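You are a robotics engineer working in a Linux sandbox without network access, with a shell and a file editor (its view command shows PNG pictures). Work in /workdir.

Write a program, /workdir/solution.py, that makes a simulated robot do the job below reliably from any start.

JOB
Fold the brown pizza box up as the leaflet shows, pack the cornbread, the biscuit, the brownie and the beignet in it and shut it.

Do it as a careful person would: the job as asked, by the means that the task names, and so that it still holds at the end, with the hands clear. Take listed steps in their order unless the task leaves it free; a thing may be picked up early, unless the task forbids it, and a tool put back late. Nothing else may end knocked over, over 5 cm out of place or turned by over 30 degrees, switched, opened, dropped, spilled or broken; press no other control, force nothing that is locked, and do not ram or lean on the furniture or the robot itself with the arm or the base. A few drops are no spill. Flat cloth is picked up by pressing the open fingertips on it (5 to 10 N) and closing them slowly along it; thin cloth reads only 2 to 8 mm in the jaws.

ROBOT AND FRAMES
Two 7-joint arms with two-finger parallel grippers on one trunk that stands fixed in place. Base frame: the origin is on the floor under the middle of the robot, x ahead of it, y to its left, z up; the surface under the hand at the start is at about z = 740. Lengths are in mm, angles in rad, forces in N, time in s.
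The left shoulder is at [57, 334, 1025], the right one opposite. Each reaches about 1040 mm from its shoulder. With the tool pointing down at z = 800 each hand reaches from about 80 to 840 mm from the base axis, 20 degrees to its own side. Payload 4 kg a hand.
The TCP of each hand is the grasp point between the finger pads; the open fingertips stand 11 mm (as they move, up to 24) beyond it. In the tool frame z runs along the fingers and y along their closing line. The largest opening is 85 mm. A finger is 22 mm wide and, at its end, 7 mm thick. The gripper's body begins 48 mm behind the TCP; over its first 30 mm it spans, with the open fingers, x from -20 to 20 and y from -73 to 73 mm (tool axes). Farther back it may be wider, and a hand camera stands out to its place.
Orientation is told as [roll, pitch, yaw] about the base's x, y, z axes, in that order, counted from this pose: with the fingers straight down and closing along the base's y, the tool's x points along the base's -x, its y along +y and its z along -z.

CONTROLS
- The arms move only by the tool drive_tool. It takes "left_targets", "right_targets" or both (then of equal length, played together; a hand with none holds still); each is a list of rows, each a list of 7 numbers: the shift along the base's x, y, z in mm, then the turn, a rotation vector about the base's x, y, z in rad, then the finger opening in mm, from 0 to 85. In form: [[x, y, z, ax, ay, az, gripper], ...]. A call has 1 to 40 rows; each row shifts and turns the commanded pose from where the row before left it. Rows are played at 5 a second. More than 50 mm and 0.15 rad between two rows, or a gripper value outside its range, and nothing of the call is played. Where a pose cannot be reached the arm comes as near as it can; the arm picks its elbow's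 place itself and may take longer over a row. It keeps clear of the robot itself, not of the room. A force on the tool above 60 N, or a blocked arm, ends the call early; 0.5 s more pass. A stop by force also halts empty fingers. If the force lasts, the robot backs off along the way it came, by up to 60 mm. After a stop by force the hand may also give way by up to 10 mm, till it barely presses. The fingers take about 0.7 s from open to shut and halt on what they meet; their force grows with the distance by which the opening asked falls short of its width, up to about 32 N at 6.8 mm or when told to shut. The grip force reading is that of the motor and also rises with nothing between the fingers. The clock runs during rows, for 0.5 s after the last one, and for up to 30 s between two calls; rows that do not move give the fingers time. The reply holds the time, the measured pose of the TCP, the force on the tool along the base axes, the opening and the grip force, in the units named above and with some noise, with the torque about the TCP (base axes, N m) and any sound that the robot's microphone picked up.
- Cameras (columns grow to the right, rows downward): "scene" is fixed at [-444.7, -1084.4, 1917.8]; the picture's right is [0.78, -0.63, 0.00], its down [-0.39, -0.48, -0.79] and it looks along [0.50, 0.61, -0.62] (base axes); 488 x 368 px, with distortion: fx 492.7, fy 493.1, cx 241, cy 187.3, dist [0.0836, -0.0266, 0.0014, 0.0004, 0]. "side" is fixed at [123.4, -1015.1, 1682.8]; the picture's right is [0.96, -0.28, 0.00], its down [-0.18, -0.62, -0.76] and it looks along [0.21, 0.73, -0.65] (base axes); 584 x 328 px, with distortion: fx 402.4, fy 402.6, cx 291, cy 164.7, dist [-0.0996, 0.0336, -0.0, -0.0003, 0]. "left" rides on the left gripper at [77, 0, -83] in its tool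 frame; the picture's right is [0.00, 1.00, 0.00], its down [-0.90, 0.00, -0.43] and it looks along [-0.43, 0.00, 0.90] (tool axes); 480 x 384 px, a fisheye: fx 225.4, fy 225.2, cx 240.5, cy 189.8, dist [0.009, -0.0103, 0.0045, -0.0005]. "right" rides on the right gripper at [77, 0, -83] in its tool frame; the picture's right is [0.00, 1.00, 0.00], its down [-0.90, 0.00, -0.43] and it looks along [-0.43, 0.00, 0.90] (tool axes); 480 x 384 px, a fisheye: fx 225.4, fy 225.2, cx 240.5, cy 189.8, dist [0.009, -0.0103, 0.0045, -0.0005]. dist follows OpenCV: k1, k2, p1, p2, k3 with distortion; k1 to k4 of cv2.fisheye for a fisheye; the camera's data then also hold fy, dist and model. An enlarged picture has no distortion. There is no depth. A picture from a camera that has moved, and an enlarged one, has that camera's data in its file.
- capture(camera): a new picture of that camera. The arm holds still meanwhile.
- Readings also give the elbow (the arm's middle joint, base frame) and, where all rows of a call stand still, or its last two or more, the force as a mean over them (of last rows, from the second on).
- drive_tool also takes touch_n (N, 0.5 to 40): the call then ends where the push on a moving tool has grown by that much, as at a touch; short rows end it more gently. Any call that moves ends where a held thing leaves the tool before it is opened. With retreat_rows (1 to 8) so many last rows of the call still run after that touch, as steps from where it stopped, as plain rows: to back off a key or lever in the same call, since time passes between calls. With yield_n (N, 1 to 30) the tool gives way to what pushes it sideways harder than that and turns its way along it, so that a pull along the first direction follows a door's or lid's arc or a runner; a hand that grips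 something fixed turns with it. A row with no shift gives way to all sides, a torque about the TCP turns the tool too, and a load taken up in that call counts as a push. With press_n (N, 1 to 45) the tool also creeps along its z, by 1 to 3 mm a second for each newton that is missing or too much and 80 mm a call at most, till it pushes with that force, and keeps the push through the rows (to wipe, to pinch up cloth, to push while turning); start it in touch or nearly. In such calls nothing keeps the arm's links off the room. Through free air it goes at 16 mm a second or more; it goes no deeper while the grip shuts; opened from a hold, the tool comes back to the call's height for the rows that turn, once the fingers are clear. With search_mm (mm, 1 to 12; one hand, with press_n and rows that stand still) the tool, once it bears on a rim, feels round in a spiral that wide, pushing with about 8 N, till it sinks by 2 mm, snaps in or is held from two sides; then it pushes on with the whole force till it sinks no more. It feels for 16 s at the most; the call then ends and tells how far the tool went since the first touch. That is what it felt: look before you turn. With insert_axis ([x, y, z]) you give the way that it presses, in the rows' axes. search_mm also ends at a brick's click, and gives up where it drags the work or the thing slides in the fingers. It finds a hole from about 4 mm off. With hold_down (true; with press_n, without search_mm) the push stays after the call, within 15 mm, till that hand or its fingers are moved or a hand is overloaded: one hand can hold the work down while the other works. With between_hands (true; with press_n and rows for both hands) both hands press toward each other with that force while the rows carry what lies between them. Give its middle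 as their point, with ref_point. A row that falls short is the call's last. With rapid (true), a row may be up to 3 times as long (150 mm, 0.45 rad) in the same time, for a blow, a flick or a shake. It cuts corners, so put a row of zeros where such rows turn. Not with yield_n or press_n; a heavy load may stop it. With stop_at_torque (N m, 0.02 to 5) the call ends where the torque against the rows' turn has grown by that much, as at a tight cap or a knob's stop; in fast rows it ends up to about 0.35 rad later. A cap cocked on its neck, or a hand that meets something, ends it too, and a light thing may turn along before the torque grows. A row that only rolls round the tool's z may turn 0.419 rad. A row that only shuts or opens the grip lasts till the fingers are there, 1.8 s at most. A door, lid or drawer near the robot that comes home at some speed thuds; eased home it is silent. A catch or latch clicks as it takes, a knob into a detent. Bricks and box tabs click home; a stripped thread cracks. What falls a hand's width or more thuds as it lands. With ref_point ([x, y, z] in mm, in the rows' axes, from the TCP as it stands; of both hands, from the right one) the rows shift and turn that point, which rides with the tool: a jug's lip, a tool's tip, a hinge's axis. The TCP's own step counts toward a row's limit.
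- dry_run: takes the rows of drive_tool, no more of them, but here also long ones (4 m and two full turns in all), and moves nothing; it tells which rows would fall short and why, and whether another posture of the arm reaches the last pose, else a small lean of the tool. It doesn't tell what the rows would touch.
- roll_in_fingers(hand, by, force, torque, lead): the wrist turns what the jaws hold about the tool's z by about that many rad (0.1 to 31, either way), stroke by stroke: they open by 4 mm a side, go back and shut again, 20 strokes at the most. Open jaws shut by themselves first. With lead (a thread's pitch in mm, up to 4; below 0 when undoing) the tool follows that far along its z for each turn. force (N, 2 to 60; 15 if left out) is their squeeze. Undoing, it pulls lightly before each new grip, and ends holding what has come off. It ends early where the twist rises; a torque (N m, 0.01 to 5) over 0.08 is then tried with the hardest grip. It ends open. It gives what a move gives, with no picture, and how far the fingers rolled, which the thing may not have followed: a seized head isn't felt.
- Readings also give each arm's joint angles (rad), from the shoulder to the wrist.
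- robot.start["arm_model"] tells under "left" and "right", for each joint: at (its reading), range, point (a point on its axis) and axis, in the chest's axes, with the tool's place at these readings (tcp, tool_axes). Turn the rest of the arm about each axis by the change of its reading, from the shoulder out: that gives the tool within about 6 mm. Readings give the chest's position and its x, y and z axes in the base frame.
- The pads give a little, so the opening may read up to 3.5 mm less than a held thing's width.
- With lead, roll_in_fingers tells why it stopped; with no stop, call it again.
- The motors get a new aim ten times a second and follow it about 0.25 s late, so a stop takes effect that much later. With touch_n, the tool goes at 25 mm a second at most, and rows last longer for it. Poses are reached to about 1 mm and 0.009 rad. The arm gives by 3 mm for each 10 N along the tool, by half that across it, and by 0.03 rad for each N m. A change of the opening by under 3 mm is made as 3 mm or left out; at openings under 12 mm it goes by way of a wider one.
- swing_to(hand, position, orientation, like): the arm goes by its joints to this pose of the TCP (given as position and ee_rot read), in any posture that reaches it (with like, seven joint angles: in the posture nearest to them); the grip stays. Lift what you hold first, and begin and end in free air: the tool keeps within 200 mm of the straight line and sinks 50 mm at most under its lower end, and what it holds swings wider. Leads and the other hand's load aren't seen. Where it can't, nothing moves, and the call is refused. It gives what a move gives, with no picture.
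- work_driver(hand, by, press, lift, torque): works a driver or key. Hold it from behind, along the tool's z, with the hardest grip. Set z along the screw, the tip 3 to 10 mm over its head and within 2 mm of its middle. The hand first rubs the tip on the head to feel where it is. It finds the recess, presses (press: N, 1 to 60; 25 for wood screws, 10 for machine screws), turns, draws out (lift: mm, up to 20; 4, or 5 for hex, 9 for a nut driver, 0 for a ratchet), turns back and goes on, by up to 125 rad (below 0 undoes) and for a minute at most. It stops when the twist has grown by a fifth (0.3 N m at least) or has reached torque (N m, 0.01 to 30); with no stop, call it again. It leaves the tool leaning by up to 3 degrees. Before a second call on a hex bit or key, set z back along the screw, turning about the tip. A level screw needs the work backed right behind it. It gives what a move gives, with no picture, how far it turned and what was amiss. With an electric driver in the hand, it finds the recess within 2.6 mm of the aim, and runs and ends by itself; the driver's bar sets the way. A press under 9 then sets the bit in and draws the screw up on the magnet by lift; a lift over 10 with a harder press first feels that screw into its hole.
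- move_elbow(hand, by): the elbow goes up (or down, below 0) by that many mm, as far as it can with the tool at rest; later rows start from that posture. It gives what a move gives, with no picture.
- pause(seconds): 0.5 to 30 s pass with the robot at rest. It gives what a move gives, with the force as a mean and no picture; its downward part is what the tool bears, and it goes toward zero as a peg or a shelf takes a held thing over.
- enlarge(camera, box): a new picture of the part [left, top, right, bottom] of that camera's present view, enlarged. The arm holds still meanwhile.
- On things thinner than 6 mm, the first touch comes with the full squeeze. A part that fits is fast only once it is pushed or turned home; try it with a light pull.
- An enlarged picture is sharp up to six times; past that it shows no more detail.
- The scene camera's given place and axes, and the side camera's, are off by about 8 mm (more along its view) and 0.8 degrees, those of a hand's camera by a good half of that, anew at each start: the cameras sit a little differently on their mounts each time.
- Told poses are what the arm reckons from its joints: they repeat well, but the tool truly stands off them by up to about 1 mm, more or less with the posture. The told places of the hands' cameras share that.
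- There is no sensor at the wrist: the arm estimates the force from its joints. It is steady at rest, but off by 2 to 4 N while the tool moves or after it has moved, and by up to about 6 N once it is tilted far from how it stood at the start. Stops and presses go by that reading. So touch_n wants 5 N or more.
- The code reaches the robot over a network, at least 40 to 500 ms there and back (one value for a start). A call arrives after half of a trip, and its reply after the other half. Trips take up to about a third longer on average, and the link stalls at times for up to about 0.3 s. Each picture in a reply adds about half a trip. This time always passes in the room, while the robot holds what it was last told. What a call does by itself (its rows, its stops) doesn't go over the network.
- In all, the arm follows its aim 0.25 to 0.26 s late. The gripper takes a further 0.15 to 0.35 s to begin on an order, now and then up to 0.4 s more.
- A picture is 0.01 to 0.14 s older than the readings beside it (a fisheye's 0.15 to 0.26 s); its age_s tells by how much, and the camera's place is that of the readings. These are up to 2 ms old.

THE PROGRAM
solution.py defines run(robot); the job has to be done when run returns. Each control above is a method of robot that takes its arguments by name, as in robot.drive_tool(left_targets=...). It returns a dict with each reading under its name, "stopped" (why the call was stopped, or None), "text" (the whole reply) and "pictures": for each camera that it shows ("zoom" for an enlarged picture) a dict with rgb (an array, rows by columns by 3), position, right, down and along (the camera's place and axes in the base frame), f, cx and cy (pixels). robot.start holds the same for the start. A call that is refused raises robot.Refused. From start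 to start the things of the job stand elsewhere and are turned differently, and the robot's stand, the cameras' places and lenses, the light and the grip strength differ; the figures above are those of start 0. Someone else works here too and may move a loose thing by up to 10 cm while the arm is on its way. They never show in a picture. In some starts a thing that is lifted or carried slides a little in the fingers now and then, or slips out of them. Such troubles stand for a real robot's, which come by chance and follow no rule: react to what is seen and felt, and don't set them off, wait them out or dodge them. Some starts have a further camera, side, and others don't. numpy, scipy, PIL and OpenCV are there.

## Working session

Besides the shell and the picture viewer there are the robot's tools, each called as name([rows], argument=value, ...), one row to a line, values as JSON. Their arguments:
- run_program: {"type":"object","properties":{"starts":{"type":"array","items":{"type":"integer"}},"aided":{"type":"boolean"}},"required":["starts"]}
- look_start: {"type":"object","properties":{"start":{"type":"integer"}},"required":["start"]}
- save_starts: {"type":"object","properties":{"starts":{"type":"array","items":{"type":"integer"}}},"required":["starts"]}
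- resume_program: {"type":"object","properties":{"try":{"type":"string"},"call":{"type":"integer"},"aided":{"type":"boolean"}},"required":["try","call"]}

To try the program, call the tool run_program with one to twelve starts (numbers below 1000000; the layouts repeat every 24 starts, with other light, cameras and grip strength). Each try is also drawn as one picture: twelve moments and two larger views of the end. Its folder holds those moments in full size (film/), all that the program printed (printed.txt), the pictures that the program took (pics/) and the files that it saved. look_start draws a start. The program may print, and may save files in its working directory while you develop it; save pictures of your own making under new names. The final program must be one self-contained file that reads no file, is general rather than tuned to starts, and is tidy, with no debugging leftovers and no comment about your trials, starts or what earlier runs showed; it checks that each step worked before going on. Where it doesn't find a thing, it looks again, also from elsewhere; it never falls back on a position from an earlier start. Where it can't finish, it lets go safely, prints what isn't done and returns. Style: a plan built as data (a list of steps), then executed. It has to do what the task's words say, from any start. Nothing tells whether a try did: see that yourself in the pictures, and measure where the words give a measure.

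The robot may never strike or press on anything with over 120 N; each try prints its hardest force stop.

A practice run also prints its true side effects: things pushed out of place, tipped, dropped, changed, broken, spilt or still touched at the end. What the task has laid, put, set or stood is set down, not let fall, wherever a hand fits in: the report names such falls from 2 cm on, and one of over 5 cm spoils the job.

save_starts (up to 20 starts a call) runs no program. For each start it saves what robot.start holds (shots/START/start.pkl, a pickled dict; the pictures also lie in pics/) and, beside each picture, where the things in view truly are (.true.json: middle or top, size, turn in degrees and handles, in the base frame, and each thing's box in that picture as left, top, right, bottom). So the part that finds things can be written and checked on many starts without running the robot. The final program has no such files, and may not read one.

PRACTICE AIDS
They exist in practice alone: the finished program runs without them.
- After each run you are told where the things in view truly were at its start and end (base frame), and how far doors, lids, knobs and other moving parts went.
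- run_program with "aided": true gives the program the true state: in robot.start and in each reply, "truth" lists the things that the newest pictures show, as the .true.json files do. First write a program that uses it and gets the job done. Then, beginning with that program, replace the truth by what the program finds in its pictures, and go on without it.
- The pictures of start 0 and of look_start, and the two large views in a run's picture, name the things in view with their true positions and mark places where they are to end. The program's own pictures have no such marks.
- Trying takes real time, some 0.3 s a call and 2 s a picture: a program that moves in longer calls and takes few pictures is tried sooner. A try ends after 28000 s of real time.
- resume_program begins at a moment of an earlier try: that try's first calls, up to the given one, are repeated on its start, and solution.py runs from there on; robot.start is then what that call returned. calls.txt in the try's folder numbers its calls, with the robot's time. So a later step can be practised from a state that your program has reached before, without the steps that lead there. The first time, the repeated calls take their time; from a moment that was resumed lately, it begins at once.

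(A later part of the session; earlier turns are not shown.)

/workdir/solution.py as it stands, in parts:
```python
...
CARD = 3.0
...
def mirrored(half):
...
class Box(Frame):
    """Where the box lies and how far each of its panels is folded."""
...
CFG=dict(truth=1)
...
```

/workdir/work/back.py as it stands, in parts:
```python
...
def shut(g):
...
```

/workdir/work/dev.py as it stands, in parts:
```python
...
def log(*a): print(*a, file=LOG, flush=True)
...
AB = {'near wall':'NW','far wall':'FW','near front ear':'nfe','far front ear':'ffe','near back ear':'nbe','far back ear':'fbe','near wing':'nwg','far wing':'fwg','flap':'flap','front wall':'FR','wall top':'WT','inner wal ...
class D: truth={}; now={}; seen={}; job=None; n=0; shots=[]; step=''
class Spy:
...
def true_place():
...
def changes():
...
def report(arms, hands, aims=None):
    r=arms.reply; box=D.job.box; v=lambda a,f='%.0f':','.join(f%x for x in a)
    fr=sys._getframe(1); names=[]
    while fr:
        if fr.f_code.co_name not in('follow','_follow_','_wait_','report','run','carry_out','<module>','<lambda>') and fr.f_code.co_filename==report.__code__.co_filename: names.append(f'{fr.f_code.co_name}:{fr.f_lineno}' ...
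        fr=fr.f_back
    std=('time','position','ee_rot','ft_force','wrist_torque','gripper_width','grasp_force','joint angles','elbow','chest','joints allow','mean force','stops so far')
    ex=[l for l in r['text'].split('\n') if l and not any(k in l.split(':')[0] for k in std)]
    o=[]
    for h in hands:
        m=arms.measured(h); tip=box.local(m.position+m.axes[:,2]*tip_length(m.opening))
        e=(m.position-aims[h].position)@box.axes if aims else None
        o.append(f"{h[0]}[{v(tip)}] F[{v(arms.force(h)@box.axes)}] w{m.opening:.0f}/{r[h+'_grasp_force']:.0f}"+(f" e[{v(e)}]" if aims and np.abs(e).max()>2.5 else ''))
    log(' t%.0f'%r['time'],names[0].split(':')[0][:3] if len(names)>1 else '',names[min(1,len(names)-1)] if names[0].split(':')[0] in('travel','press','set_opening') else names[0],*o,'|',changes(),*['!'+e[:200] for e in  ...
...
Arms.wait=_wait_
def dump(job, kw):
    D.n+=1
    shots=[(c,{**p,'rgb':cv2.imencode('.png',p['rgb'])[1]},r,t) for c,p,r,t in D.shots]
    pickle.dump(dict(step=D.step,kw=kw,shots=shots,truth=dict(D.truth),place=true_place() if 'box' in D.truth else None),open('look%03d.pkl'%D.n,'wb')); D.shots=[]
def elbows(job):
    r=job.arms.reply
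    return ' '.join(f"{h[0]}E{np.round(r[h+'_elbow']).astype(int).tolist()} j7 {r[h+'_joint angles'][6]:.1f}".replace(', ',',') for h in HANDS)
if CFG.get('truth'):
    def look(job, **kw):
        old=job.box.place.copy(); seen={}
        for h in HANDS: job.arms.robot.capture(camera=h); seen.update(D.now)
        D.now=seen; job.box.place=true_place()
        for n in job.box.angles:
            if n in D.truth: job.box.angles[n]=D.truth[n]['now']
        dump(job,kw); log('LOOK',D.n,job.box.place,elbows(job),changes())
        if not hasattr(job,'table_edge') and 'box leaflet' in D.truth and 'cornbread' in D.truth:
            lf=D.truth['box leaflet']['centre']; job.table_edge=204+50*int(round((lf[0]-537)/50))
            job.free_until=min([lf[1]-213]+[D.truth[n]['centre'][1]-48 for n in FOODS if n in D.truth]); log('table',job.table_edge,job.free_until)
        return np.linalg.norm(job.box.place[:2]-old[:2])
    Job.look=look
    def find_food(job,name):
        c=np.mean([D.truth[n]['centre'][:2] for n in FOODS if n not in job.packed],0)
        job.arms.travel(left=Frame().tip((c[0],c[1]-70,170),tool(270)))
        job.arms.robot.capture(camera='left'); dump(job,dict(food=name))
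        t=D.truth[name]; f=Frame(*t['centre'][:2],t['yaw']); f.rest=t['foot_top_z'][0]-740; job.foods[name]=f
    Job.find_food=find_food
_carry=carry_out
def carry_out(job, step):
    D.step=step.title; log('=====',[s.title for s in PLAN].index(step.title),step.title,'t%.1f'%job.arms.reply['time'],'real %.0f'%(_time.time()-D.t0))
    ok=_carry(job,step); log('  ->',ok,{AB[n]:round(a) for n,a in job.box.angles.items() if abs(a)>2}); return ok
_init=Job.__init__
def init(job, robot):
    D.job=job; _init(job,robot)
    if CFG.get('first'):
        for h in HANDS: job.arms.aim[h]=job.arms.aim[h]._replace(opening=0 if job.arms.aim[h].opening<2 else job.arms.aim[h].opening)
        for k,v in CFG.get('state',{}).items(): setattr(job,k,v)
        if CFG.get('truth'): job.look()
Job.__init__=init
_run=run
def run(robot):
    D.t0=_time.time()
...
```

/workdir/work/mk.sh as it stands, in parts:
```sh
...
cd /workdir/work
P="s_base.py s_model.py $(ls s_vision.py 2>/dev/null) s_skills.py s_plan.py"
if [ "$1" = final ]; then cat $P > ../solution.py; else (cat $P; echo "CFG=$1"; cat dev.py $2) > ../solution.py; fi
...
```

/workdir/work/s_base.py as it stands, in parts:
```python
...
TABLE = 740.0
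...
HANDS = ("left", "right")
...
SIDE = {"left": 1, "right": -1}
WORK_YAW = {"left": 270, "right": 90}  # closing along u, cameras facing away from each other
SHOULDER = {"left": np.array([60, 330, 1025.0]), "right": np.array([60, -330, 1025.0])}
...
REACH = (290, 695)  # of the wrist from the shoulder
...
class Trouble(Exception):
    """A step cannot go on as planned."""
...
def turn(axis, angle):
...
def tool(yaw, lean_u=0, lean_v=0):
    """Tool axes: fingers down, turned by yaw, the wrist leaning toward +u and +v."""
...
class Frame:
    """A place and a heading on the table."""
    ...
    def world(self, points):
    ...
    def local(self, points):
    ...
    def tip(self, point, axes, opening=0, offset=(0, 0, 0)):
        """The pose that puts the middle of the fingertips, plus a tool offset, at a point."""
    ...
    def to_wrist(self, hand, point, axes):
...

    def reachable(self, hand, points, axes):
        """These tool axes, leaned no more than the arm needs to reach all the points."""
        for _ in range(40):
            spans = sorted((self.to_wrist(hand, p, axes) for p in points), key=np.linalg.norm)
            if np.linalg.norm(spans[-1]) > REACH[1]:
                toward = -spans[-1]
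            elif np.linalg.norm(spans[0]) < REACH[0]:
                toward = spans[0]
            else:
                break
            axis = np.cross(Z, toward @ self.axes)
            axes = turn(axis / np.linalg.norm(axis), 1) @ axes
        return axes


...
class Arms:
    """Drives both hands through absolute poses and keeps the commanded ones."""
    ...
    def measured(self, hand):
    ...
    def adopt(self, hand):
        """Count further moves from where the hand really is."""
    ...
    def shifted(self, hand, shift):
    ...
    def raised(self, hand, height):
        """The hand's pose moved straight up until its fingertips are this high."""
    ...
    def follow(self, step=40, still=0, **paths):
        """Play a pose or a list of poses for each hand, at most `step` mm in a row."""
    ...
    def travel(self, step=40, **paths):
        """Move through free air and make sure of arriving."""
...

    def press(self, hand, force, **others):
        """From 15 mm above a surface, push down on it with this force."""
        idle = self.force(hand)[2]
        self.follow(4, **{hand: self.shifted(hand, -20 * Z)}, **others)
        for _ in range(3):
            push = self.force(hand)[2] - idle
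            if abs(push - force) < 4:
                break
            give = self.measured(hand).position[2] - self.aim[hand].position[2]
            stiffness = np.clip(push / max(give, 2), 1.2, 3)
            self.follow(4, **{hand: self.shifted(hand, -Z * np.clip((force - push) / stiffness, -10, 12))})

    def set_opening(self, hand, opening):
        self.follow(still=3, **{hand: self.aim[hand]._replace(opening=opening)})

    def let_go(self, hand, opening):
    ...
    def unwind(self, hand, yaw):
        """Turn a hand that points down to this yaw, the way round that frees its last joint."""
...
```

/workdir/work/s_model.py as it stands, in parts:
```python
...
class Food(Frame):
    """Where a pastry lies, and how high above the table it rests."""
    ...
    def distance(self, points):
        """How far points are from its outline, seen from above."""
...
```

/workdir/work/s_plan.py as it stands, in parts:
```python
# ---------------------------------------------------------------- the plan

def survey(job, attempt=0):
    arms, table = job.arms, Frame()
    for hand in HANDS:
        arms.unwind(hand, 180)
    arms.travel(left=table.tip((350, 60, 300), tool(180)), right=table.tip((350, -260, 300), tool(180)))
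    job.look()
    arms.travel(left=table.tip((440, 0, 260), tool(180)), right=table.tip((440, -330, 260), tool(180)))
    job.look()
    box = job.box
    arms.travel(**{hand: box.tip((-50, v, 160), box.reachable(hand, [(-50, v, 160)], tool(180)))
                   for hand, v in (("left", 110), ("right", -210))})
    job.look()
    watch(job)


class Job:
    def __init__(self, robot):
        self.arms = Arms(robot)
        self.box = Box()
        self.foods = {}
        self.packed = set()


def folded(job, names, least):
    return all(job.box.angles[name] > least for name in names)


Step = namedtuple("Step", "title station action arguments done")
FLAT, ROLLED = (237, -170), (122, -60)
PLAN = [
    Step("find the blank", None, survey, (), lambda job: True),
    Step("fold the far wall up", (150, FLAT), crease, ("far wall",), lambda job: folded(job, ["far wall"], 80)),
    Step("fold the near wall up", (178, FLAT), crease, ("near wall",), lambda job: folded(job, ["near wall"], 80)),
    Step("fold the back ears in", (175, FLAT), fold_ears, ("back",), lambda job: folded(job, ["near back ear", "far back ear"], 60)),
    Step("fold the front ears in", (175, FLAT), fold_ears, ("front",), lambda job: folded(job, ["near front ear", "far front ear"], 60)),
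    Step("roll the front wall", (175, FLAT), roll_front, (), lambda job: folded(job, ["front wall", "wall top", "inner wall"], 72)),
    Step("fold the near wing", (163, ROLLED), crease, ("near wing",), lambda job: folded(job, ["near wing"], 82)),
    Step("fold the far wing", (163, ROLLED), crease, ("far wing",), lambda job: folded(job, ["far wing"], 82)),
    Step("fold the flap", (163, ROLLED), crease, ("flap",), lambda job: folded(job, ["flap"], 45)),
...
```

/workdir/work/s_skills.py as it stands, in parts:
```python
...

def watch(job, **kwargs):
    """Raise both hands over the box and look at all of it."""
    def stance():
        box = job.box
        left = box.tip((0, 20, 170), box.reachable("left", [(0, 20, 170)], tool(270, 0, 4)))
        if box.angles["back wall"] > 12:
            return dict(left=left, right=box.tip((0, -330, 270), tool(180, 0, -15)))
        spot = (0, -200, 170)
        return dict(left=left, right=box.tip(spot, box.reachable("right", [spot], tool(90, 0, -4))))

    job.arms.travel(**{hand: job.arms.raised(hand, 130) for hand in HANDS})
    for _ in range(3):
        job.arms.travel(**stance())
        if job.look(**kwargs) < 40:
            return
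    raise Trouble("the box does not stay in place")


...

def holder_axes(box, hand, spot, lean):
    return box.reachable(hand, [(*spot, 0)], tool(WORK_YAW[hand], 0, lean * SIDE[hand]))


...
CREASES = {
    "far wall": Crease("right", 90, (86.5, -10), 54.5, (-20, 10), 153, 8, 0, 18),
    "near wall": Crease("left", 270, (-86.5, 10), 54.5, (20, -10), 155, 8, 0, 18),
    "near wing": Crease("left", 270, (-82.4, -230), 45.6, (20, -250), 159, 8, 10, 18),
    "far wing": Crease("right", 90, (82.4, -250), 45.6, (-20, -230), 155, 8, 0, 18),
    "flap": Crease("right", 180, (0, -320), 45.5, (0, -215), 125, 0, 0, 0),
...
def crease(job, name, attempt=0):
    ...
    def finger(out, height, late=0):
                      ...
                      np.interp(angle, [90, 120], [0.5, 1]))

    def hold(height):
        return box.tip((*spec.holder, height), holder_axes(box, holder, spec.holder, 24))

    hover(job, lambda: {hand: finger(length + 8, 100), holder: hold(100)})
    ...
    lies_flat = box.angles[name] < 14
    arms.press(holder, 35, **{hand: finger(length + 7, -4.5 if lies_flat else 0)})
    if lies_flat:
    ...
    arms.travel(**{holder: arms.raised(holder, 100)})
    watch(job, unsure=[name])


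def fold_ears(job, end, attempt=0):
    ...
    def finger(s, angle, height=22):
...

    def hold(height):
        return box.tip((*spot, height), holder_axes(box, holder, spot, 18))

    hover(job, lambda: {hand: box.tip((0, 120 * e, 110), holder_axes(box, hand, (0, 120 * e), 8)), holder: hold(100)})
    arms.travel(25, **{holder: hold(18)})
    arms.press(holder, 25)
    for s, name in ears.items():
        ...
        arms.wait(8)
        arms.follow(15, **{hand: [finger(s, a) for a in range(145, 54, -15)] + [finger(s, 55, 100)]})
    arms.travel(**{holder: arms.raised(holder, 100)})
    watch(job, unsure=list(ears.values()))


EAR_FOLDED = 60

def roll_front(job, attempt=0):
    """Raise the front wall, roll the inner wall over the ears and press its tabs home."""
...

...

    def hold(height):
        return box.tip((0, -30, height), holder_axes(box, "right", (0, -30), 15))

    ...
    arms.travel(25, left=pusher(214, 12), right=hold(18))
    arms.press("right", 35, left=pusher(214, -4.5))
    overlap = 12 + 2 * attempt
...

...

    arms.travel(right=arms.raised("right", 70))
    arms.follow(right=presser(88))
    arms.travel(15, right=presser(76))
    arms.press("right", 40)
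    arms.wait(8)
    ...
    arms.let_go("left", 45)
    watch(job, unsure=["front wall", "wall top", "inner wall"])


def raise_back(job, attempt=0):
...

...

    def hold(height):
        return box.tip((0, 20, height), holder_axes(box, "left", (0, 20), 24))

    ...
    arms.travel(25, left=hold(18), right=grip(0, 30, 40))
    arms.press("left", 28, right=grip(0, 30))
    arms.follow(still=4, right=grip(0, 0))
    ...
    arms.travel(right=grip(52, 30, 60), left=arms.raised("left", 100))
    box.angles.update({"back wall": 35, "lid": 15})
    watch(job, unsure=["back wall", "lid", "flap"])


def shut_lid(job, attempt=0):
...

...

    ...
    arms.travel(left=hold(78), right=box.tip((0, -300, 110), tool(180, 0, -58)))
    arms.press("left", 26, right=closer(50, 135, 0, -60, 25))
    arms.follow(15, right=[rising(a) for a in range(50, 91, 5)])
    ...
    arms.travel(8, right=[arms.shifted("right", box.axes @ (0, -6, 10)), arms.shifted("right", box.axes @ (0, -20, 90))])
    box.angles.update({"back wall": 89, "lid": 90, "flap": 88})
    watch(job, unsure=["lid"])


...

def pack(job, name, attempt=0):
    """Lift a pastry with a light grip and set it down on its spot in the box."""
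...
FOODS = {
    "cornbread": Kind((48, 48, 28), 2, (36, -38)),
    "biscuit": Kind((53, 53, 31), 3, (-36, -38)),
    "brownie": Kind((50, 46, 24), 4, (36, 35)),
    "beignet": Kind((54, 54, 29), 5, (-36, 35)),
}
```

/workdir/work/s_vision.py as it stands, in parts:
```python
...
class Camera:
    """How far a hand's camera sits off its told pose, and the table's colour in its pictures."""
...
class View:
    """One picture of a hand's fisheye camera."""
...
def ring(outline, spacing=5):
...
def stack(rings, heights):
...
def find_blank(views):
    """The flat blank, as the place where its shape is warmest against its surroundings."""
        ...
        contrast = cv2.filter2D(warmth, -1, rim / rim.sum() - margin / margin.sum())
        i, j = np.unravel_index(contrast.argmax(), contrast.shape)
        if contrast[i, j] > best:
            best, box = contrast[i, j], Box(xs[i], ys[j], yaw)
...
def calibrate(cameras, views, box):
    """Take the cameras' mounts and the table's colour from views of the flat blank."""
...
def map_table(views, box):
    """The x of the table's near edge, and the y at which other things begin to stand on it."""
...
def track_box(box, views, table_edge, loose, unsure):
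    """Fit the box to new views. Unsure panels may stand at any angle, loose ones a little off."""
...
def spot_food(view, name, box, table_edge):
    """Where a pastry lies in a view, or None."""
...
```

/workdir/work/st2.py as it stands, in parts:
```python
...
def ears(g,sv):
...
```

```bash
cd /workdir/work; python3 - <<'E'
s=open('s_vision.py').read()
s=s.replace('''    i, j = np.unravel_index(contrast.argmax(), contrast.shape)
    if contrast[i, j] < 0.5:''','''    blobs = cv2.morphologyEx((alike > 0).astype(np.uint8), cv2.MORPH_OPEN, np.ones((3, 3)))
    _, labels, sizes, _ = cv2.connectedComponentsWithStats(blobs)
    contrast[3 * sizes[:, 2:4].max(1)[labels] > 100] = 0
    i, j = np.unravel_index(contrast.argmax(), contrast.shape)
    if contrast[i, j] < 0.5:''')
open('s_vision.py','w').write(s)

b=open('s_base.py').read()
old=b[b.index('    def press('):b.index('    def set_opening')]
new='''    def press(self, forces, **others):
        """From 15 mm above a surface, push straight down on it with each hand's force."""
        idle = {hand: self.force(hand) for hand in forces}

        def lowered(hand, depth, relief=0):
            inward = (SHOULDER[hand] - self.aim[hand].position) * (1, 1, 0)
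            span = np.linalg.norm(inward)
            sag = np.interp(span, [350, 800], [0, 0.3])  # a stretched arm gives outward as it gives upward
            return self.shifted(hand, depth * (sag * inward / span - Z) + relief)

        self.follow(4, **{hand: self.shifted(hand, -17 * Z) for hand in forces}, **others)
        for _ in range(4):
            moves = {}
            for hand, force in forces.items():
                push = self.force(hand) - idle[hand]
                give = self.measured(hand).position[2] - self.aim[hand].position[2]
                stiffness = np.clip(push[2] / max(give, 2), 1.1, 3)
                if abs(push[2] - force) > 1.5 + 0.07 * force:
                    moves[hand] = lowered(hand, np.clip((force - push[2]) / stiffness, -10, 12), push * (0.2, 0.2, 0))
            if moves:
                self.follow(4, **moves)

'''
b=b.replace(old,new)
b=b.replace('''    def reachable(self''','''    def beyond_reach(self, hand, point, axes):
        span = np.linalg.norm(self.to_wrist(hand, point, axes))
        return max(span - REACH[1], REACH[0] - span, 0)

    def reachable(self''')
open('s_base.py','w').write(b)

k=open('s_skills.py').read()
old=k[k.index('def watch('):k.index('def holder_axes')]
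new='''def watch(job, unsure=()):
    """Raise both hands over the box and look at all of it."""
    arms, box = job.arms, job.box

    def above(hand, v, lean):
        return box.tip((0, v, 175), holder_axes(box, hand, (0, v, 175), lean))

    arms.travel(**{hand: arms.raised(hand, 130) for hand in HANDS})
    for _ in range(3):
        lid_is_up = box.angles["back wall"] > 12
        arms.travel(left=above("left", 20 if job.locked else 45, 4),
                    right=box.tip((0, -330, 270), tool(180, 0, -15)) if lid_is_up else above("right", -200, 4))
        if job.look(unsure) < 30:
            return
    raise Trouble("the box does not stay in place")


def hover(job, stance):
    """Go to the poses that stance() gives and make sure that the box is still under them."""
    job.arms.travel(**stance())
    if job.look() > 12:
        raise Trouble("the box has been moved")


def drag(job, goal):
    """Slide the box toward a place with a fingertip near each of its ends."""
    arms, box = job.arms, job.box

    def pick(choices, deepest):
        return next((v for v in choices if 25 < box.world((0, v, 0))[0] - job.table_edge < deepest), choices[-1])

    spots = {"left": pick((30, -20) if box.angles["near front ear"] > 30 else (125, 60, 0), 250),
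             "right": pick((-270, -230, -190), 320)}

    def route():
        stretch = max(np.linalg.norm(Frame(*goal).world((0, v, 0)) - box.world((0, v, 0))) for v in spots.values())
        way = (goal - box.place) * min(stretch + 4, 130) / stretch
        return [Frame(*(box.place + way * t)) for t in np.linspace(0, 1, 7)]

    axes = {hand: Frame().reachable(hand, [frame.world((0, v, -TABLE)) for frame in route()],
                                    tool(WORK_YAW[hand], 0, 5 * SIDE[hand])) for hand, v in spots.items()}

    def fingers(frame, height):
        return {hand: frame.tip((0, v, height), frame.axes.T @ axes[hand]) for hand, v in spots.items()}

    hover(job, lambda: fingers(box, 110))
    arms.travel(25, **fingers(box, 17))
    arms.press({hand: 16 for hand in HANDS})
    arms.follow(8, **{hand: [arms.shifted(hand, frame.world((0, v, 0)) - box.world((0, v, 0))) for frame in route()[1:]]
                      for hand, v in spots.items()})
    box.place = route()[-1].place
    watch(job)


def square_up(job, inset, clearance, farthest):
    """Bring the box square to the table: this far in from its edge and from other things."""
    goal = np.array([job.table_edge + inset, min(job.free_until - clearance, farthest), 0])
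    for _ in range(8):
        if np.all(np.abs(job.box.place - goal) < (8, 15, 3)):
            return
        drag(job, goal)
    raise Trouble("the box does not slide into place")


'''
k=k.replace(old,new)
k=k.replace('''def holder_axes(box, hand, spot, lean):
    return box.reachable(hand, [(*spot, 0)], tool''','''def holder_axes(box, hand, point, lean):
    return box.reachable(hand, [point], tool''')
k=k.replace('holder_axes(box, holder, spec.holder, 24)','holder_axes(box, holder, (*spec.holder, 0), 24)').replace('holder_axes(box, holder, spot, 18)','holder_axes(box, holder, (*spot, 0), 18)').replace('(0, 120 * e), 8)','(0, 120 * e, 0), 8)').replace('"right", (0, -30), 15)','"right", (0, -30, 0), 15)').replace('"left", (0, 20), 24)','"left", (0, 20, 0), 24)')
k=k.replace('arms.press(holder, 35, ','arms.press({holder: 35}, ').replace('arms.press(holder, 25)','arms.press({holder: 25})').replace('arms.press("right", 35, ','arms.press({"right": 35}, ').replace('arms.press("right", 40)','arms.press({"right": 40})').replace('arms.press("left", 28, ','arms.press({"left": 28}, ').replace('arms.press("left", 26, ','arms.press({"left": 26}, ')
k=k.replace('''    watch(job, unsure=[name])''','''    box.angles[name] = 0.56 * peak
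    watch(job, [name])''')
k=k.replace('''        arms.follow(15, **{hand: [finger(s, a) for a in range(145, 54, -15)] + [finger(s, 55, 100)]})
''','''        arms.follow(15, **{hand: [finger(s, a) for a in range(145, 54, -15)] + [finger(s, 55, 100)]})
        box.angles[name] = 83
''').replace('watch(job, unsure=list(ears.values()))','watch(job, list(ears.values()))')
k=k.replace('''    arms.travel(right=arms.raised("right", 70))
''','''    clicks = arms.clicks
    arms.travel(right=arms.raised("right", 70))
''').replace('''    watch(job, unsure=["front wall", "wall top", "inner wall"])
''','''    box.angles.update(LOCKED)
    watch(job, FRONT)
    job.locked = arms.clicks > clicks and all(abs(box.angles[name] - 90) < 20 for name in FRONT)
    if job.locked:
        box.angles.update(LOCKED)
''').replace('''def roll_front(''','''FRONT = ("front wall", "wall top", "inner wall")
LOCKED = dict.fromkeys([*FRONT, "near wall", "far wall", "near front ear", "far front ear"], 90)


def roll_front(''')
k=k.replace('''    box.angles.update({"back wall": 35, "lid": 15})
    watch(job, unsure=["back wall", "lid", "flap"])''','''    box.angles.update({"back wall": 35, "flap": 56})
    watch(job, ["back wall", "flap"])''')
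k=k.replace('watch(job, unsure=["lid"])','watch(job, ["lid"])').replace('{"back wall": 89, "lid": 90, "flap": 88}','{"back wall": 89, "lid": 92, "flap": 88}')
k=k[:k.index('def pack(')]+'''GRIP_HEIGHT = 14  # of the fingertips above a pastry's underside
Grip = namedtuple("Grip", "heading lean width")


def seek(job, name):
    """Look down where a pastry was last seen, and then along the table."""
    last = [job.foods[name].place[:2]] if name in job.foods else []
    sweep = [(job.table_edge + 140, job.box.place[1] + v) for v in (420, 280, 140, 0)]
    for x, y in last + sweep:
        point = (x, y - 30, 190)
        job.arms.travel(left=Frame().tip(point, Frame().reachable("left", [point], tool(260))))
        if name in job.look_at_food():
            return job.foods[name]
    raise Trouble(f"the {name} is not in sight")


def jaw_axes(heading, lean):
    """The left hand's axes, leaned toward its camera so that the pads stay upright."""
    return turn(Z, heading - 270) @ tool(270, 0, lean)


def choose_grip(job, food):
    """The grip that reaches both a pastry and its spot and leaves the fingers most room."""
    box, here = job.box, Frame(*food.place[:2])
    others = [other for other in job.foods.values() if other is not food]
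    faces = range(0, 360, 15 if 2 * food.kind.corner >= food.kind.size[0] else 90)
    grips = [Grip((food.place[2] + face) % 360, lean, food.kind.size[1 - face // 90 % 2])
             for face in faces for lean in range(0, 25, 2)]

    def cost(grip):
        axes, level_axes = jaw_axes(grip.heading, grip.lean), jaw_axes(grip.heading, 0)
        strain = sum(here.beyond_reach("left", (0, 0, z), axes)
                     + box.beyond_reach("left", (*food.kind.spot, z), jaw_axes(270, grip.lean)) for z in (20, 90))
        fingers = here.world(np.array([(x, y * (grip.width / 2 + 14), 0) for x in (-11, 0, 11) for y in (-1, 1)]) @ level_axes.T)
        room = min([other.distance(fingers).min() for other in others] + [3])
        if food.rest == CARD:
            room = min(room, 80 - np.abs(box.local(fingers)[:, :2]).max())
        camera_depth = here.world(axes @ (110, 0, -100))[0] - job.table_edge
        return 2 * strain + 10 * (3 - room) + grip.lean + abs(grip.heading - 245) / 8 + max(camera_depth - 260, 0)

    return min((grip for grip in grips if 140 < grip.heading < 295), key=cost)


def is_packed(job, name):
    """Whether a pastry was last seen lying on the box's floor, clear of where the lid tucks in."""
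    food = job.foods.get(name)
    return food is not None and food.distance(job.box.world(stack([ring(INNER_RIM)], [0]))).min() > 0 and food.rest == CARD


INNER_RIM = mirrored([(78, -84), (78, 76)])


def pack(job, name, attempt=0):
    """Lift a pastry with a light grip and set it down on its spot in the box."""
    arms, box = job.arms, job.box
    food = seek(job, name)

    def jaws(frame, point, heading, opening):
        return frame.tip(point, jaw_axes(heading, grip.lean), grip.width)._replace(opening=opening)

    def over(height, opening):
        return jaws(Frame(*food.place[:2]), (0, 0, height), grip.heading, opening)

    def inside(height, opening, v=food.kind.spot[1]):
        return jaws(box, (food.kind.spot[0], v, height), 270, opening)

    grip = choose_grip(job, food)
    for height in (130, 72):
        arms.travel(left=over(height, grip.width + 12))
        expected = food.place[:2]
        if name not in job.look_at_food() or np.linalg.norm(job.foods[name].place[:2] - expected) > 12:
            raise Trouble(f"the {name} has been moved")
        if height > 100:
            food = job.foods[name]
            grip = choose_grip(job, food)
    arms.travel(12, left=over(food.rest + GRIP_HEIGHT, grip.width + 12))
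    for opening in grip.width - food.kind.squeeze - np.array([0, 3.1, 6.2]):
        arms.set_opening("left", opening)
        if arms.reply["left_grasp_force"] > 1.2:
            break
    else:
        raise Trouble(f"the fingers have missed the {name}")
    job.held = name
    del job.foods[name]
    arms.travel(15, left=over(84, opening))
    arms.travel(25, left=inside(84, opening, 140))
    job.look(hands=["right"])
    arms.travel(25, left=inside(84, opening))
    arms.travel(15, left=inside(35, opening))
    arms.follow(5, left=inside(CARD + GRIP_HEIGHT + 0.5, opening))
    arms.let_go("left", grip.width + 6)
    job.held = None
    arms.travel(20, left=inside(110, grip.width + 6))
    watch(job)
    job.look_at_food()


'''
open('s_skills.py','w').write(k)

open('s_plan.py','w').write('''# ---------------------------------------------------------------- the plan

class Job:
    """What is known of the table, the box and the food, and the means to look again."""

    def __init__(self, robot):
        self.arms = Arms(robot)
        self.cameras = {hand: Camera() for hand in HANDS}
        self.box = self.table_edge = self.free_until = self.held = None
        self.locked = False
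        self.foods = {}

    def views(self, hands=HANDS):
        return [View(hand, self.cameras[hand], self.arms.robot.capture(camera=hand)["pictures"][hand],
                     self.arms.measured(hand)) for hand in hands]

    def look(self, unsure=(), hands=HANDS):
        """Find the box again and tell how far it has moved."""
        ends = [(0, 90, 0), (0, -200, 0)]
        before = self.box.world(ends)
        loose = [name for name in CREASES if unsure and not (self.locked and name in LOCKED)]
        track_box(self.box, self.views(hands), self.table_edge, loose, unsure)
        return np.linalg.norm(self.box.world(ends) - before, axis=1).max()

    def look_at_food(self, view=None):
        """Note the pastries that the left camera shows, and tell their names."""
        view = view or self.views(["left"])[0]
        seen = {name: food for name in FOODS if (food := spot_food(view, name, self.box, self.table_edge))}
        self.foods.update(seen)
        return list(seen)


def survey(job, attempt=0):
    """Look over the table from several places: find the blank, the free room and the food."""
    arms, views = job.arms, []
    for hand in HANDS:
        arms.unwind(hand, 180)
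    for x, y, height in ((350, -100, 300), (440, -165, 260)):
        arms.travel(**{hand: Frame().tip((x, y + 160 * SIDE[hand] - 60 * (attempt % 3), height), tool(180))
                       for hand in HANDS})
        views += job.views()
    box = find_blank(views)
    arms.travel(**{hand: box.tip((-50, v, 170), box.reachable(hand, [(-50, v, 170)], tool(180)))
                   for hand, v in (("left", 110), ("right", -210))})
    views += job.views()
    arms.travel(**{hand: box.tip((0, v, 175), holder_axes(box, hand, (0, v, 175), 4))
                   for hand, v in (("left", 45), ("right", -200))})
    views += job.views()
    calibrate(job.cameras, views, box)
    job.table_edge, job.free_until = map_table(views[:6], box)
    job.box = box
    job.look_at_food(views[0])


def recover(job, panels):
    """Let go of everything, lift the hands clear and see how the box stands now."""
    arms = job.arms
    for hand in HANDS:
        arms.adopt(hand)
        if arms.aim[hand].opening > 0:
            arms.let_go(hand, min(arms.aim[hand].opening + 20, 85))
    job.held = None
    arms.travel(20, **{hand: arms.raised(hand, 130) for hand in HANDS})
    if job.box:
        watch(job, panels)


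Step = namedtuple("Step", "title station action arguments panels is_done")
FLAT, ROLLED = (237, -170), (122, -60)


def folding(title, station, action, arguments, panels, least):
    return Step(title, station, action, arguments, panels,
                lambda job: all(job.box.angles[name] > least for name in panels))


PLAN = [
    Step("find the blank", None, survey, (), (), lambda job: job.box is not None),
    folding("fold the far wall up", (154, *FLAT), crease, ["far wall"], ["far wall"], 80),
    folding("fold the near wall up", (182, *FLAT), crease, ["near wall"], ["near wall"], 80),
    folding("fold the back ears in", (179, *FLAT), fold_ears, ["back"], ["near back ear", "far back ear"], EAR_FOLDED),
    folding("fold the front ears in", (179, *FLAT), fold_ears, ["front"], ["near front ear", "far front ear"], EAR_FOLDED),
    Step("roll the front wall and lock it", (179, *FLAT), roll_front, (), FRONT, lambda job: job.locked),
    folding("fold the near wing", (167, *ROLLED), crease, ["near wing"], ["near wing"], 82),
    folding("fold the far wing", (167, *ROLLED), crease, ["far wing"], ["far wing"], 82),
    folding("fold the flap", (167, *ROLLED), crease, ["flap"], ["flap"], 45),
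    folding("raise the back wall", (167, *ROLLED), raise_back, (), ["back wall"], 20),
    *[Step("pack the " + name, None, pack, [name], (), lambda job, name=name: is_packed(job, name)) for name in FOODS],
    folding("shut the lid", None, shut_lid, (), ["back wall", "lid"], 84),
]


def carry_out(job, step, refused):
    """Try a step until it is seen to be done; tell whether it is."""
    for attempt in range(4):
        try:
            if step.station:
                square_up(job, *step.station)
            step.action(job, *step.arguments, attempt=attempt)
        except (Trouble, refused) as trouble:
            print(f"{step.title}: {trouble}")
            try:
                recover(job, step.panels)
            except (Trouble, refused) as trouble:
                print(f"backing off: {trouble}")
        if step.is_done(job):
            return True
    return False


def run(robot):
    job = Job(robot)
    for index, step in enumerate(PLAN):
        if not carry_out(job, step, robot.Refused):
            print("Not done:", "; ".join(later.title for later in PLAN[index:]))
            return
    print("The box is folded, packed and shut.")
''')

d=open('dev.py').read()
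d=d[:d.index('def dump(')]+'''def dump(job, kw):
    D.n+=1
    shots=[(c,{**p,'rgb':cv2.imencode('.png',p['rgb'])[1]},r,t) for c,p,r,t in D.shots]; D.now={}
    for s in D.shots: D.now.update(s[3])
    st={k:v for k,v in job.__dict__.items() if k in('table_edge','free_until','locked')}
    if job.box: st['state']=job.box.state
    st['foods']={n:(f.place,f.rest) for n,f in job.foods.items()}; st['cams']={h:(c.mount,c.table_colour) for h,c in job.cameras.items()}
    pickle.dump(dict(step=D.step,kw=kw,shots=shots,truth=dict(D.truth),now=dict(D.now),place=true_place() if 'box' in D.truth else None,job=st,t=job.arms.reply['time']),open('look%03d.pkl'%D.n,'wb')); D.shots=[]
def elbows(job):
    r=job.arms.reply
    return ' '.join(f"{h[0]}E{np.round(r[h+'_elbow']).astype(int).tolist()} j7 {r[h+'_joint angles'][6]:.1f}".replace(', ',',') for h in HANDS)
_look=Job.look
def look(job, unsure=(), hands=HANDS):
    try: return _look(job,unsure,hands)
    finally:
        dump(job,dict(unsure=list(unsure))); b=job.box
        log('LOOK',D.n,b.place,'err',b.place-true_place() if 'box' in D.now else '',*[f"{AB[n]}={b.angles[n]:.0f}" for n in unsure],elbows(job),changes())
Job.look=look
_lf=Job.look_at_food
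def look_at_food(job, view=None):
    seen=_lf(job,view); dump(job,dict(food=seen))
    log('FOOD',D.n,*[f"{n[:4]}{job.foods[n].place}r{job.foods[n].rest:.0f}"+(f"e{job.foods[n].place[:2]-D.now[n]['centre'][:2]}" if n in D.now else '') for n in seen],changes())
    if view: log('TABLE',job.table_edge,job.free_until,job.box.place,*[c.mount for c in job.cameras.values()])
    return seen
Job.look_at_food=look_at_food
_cg=choose_grip
def choose_grip(job,food):
    g=_cg(job,food); log('GRIP',g); return g
_print=print
def print(*a): _print(*a); log('PRINT',*a)
_carry=carry_out
def carry_out(job, step, refused):
    D.step=step.title; log('=====',D.titles.index(step.title),step.title,'t%.1f'%job.arms.reply['time'],'real %.0f'%(_time.time()-D.t0))
    ok=_carry(job,step,refused); log('  ->',ok,job.box and {AB[n]:round(a) for n,a in job.box.angles.items() if abs(a)>2}); return ok
_init=Job.__init__
def init(job, robot):
    D.job=job; _init(job,robot)
    st=CFG.get('job')
    if st:
        for h in HANDS:
            job.arms.aim[h]=job.arms.aim[h]._replace(opening=0 if job.arms.aim[h].opening<2 else job.arms.aim[h].opening)
            job.cameras[h].mount[:],job.cameras[h].table_colour=st['cams'][h][0],np.array(st['cams'][h][1])
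        job.box=Box(); job.box.state=np.array(st['state']); job.table_edge,job.free_until,job.locked=st['table_edge'],st['free_until'],st['locked']
        for n,(p,r) in st['foods'].items(): f=job.foods[n]=Food(n,0,0); f.place=np.array(p); f.rest=r
Job.__init__=init
_run=run
def run(robot):
    D.t0=_time.time()
    global PLAN
    D.titles=[s.title for s in PLAN]; PLAN=PLAN[CFG.get('first',0):CFG.get('last',99)]
    try: _run(Spy(robot))
    except Exception: log(traceback.format_exc()); _print(traceback.format_exc()[-300:])
'''
d=d.replace("r=arms.reply; box=D.job.box;","r=arms.reply; box=D.job.box or Frame();")
open('dev.py','w').write(d)
E
python3 v5.py | sed -n '17p;15p;3p'; ./mk.sh "dict()" && python3 -m pyflakes ../solution.py 2>/dev/null | head
```

```text
2 | [-3. -2.]0 r10 | [-3. -2.] r10 | [-8. -4.]89 r10 | [-2. -3.]-1 r10
14 | [-3. -1.]0 r10 | [-2. -0.] r10 | [-9. -1.]89 r10 | [-3.  0.]-1 r10
16 | [-3. -8.]0 r10 | - | [ -2. -12.]0 r10 | -
```

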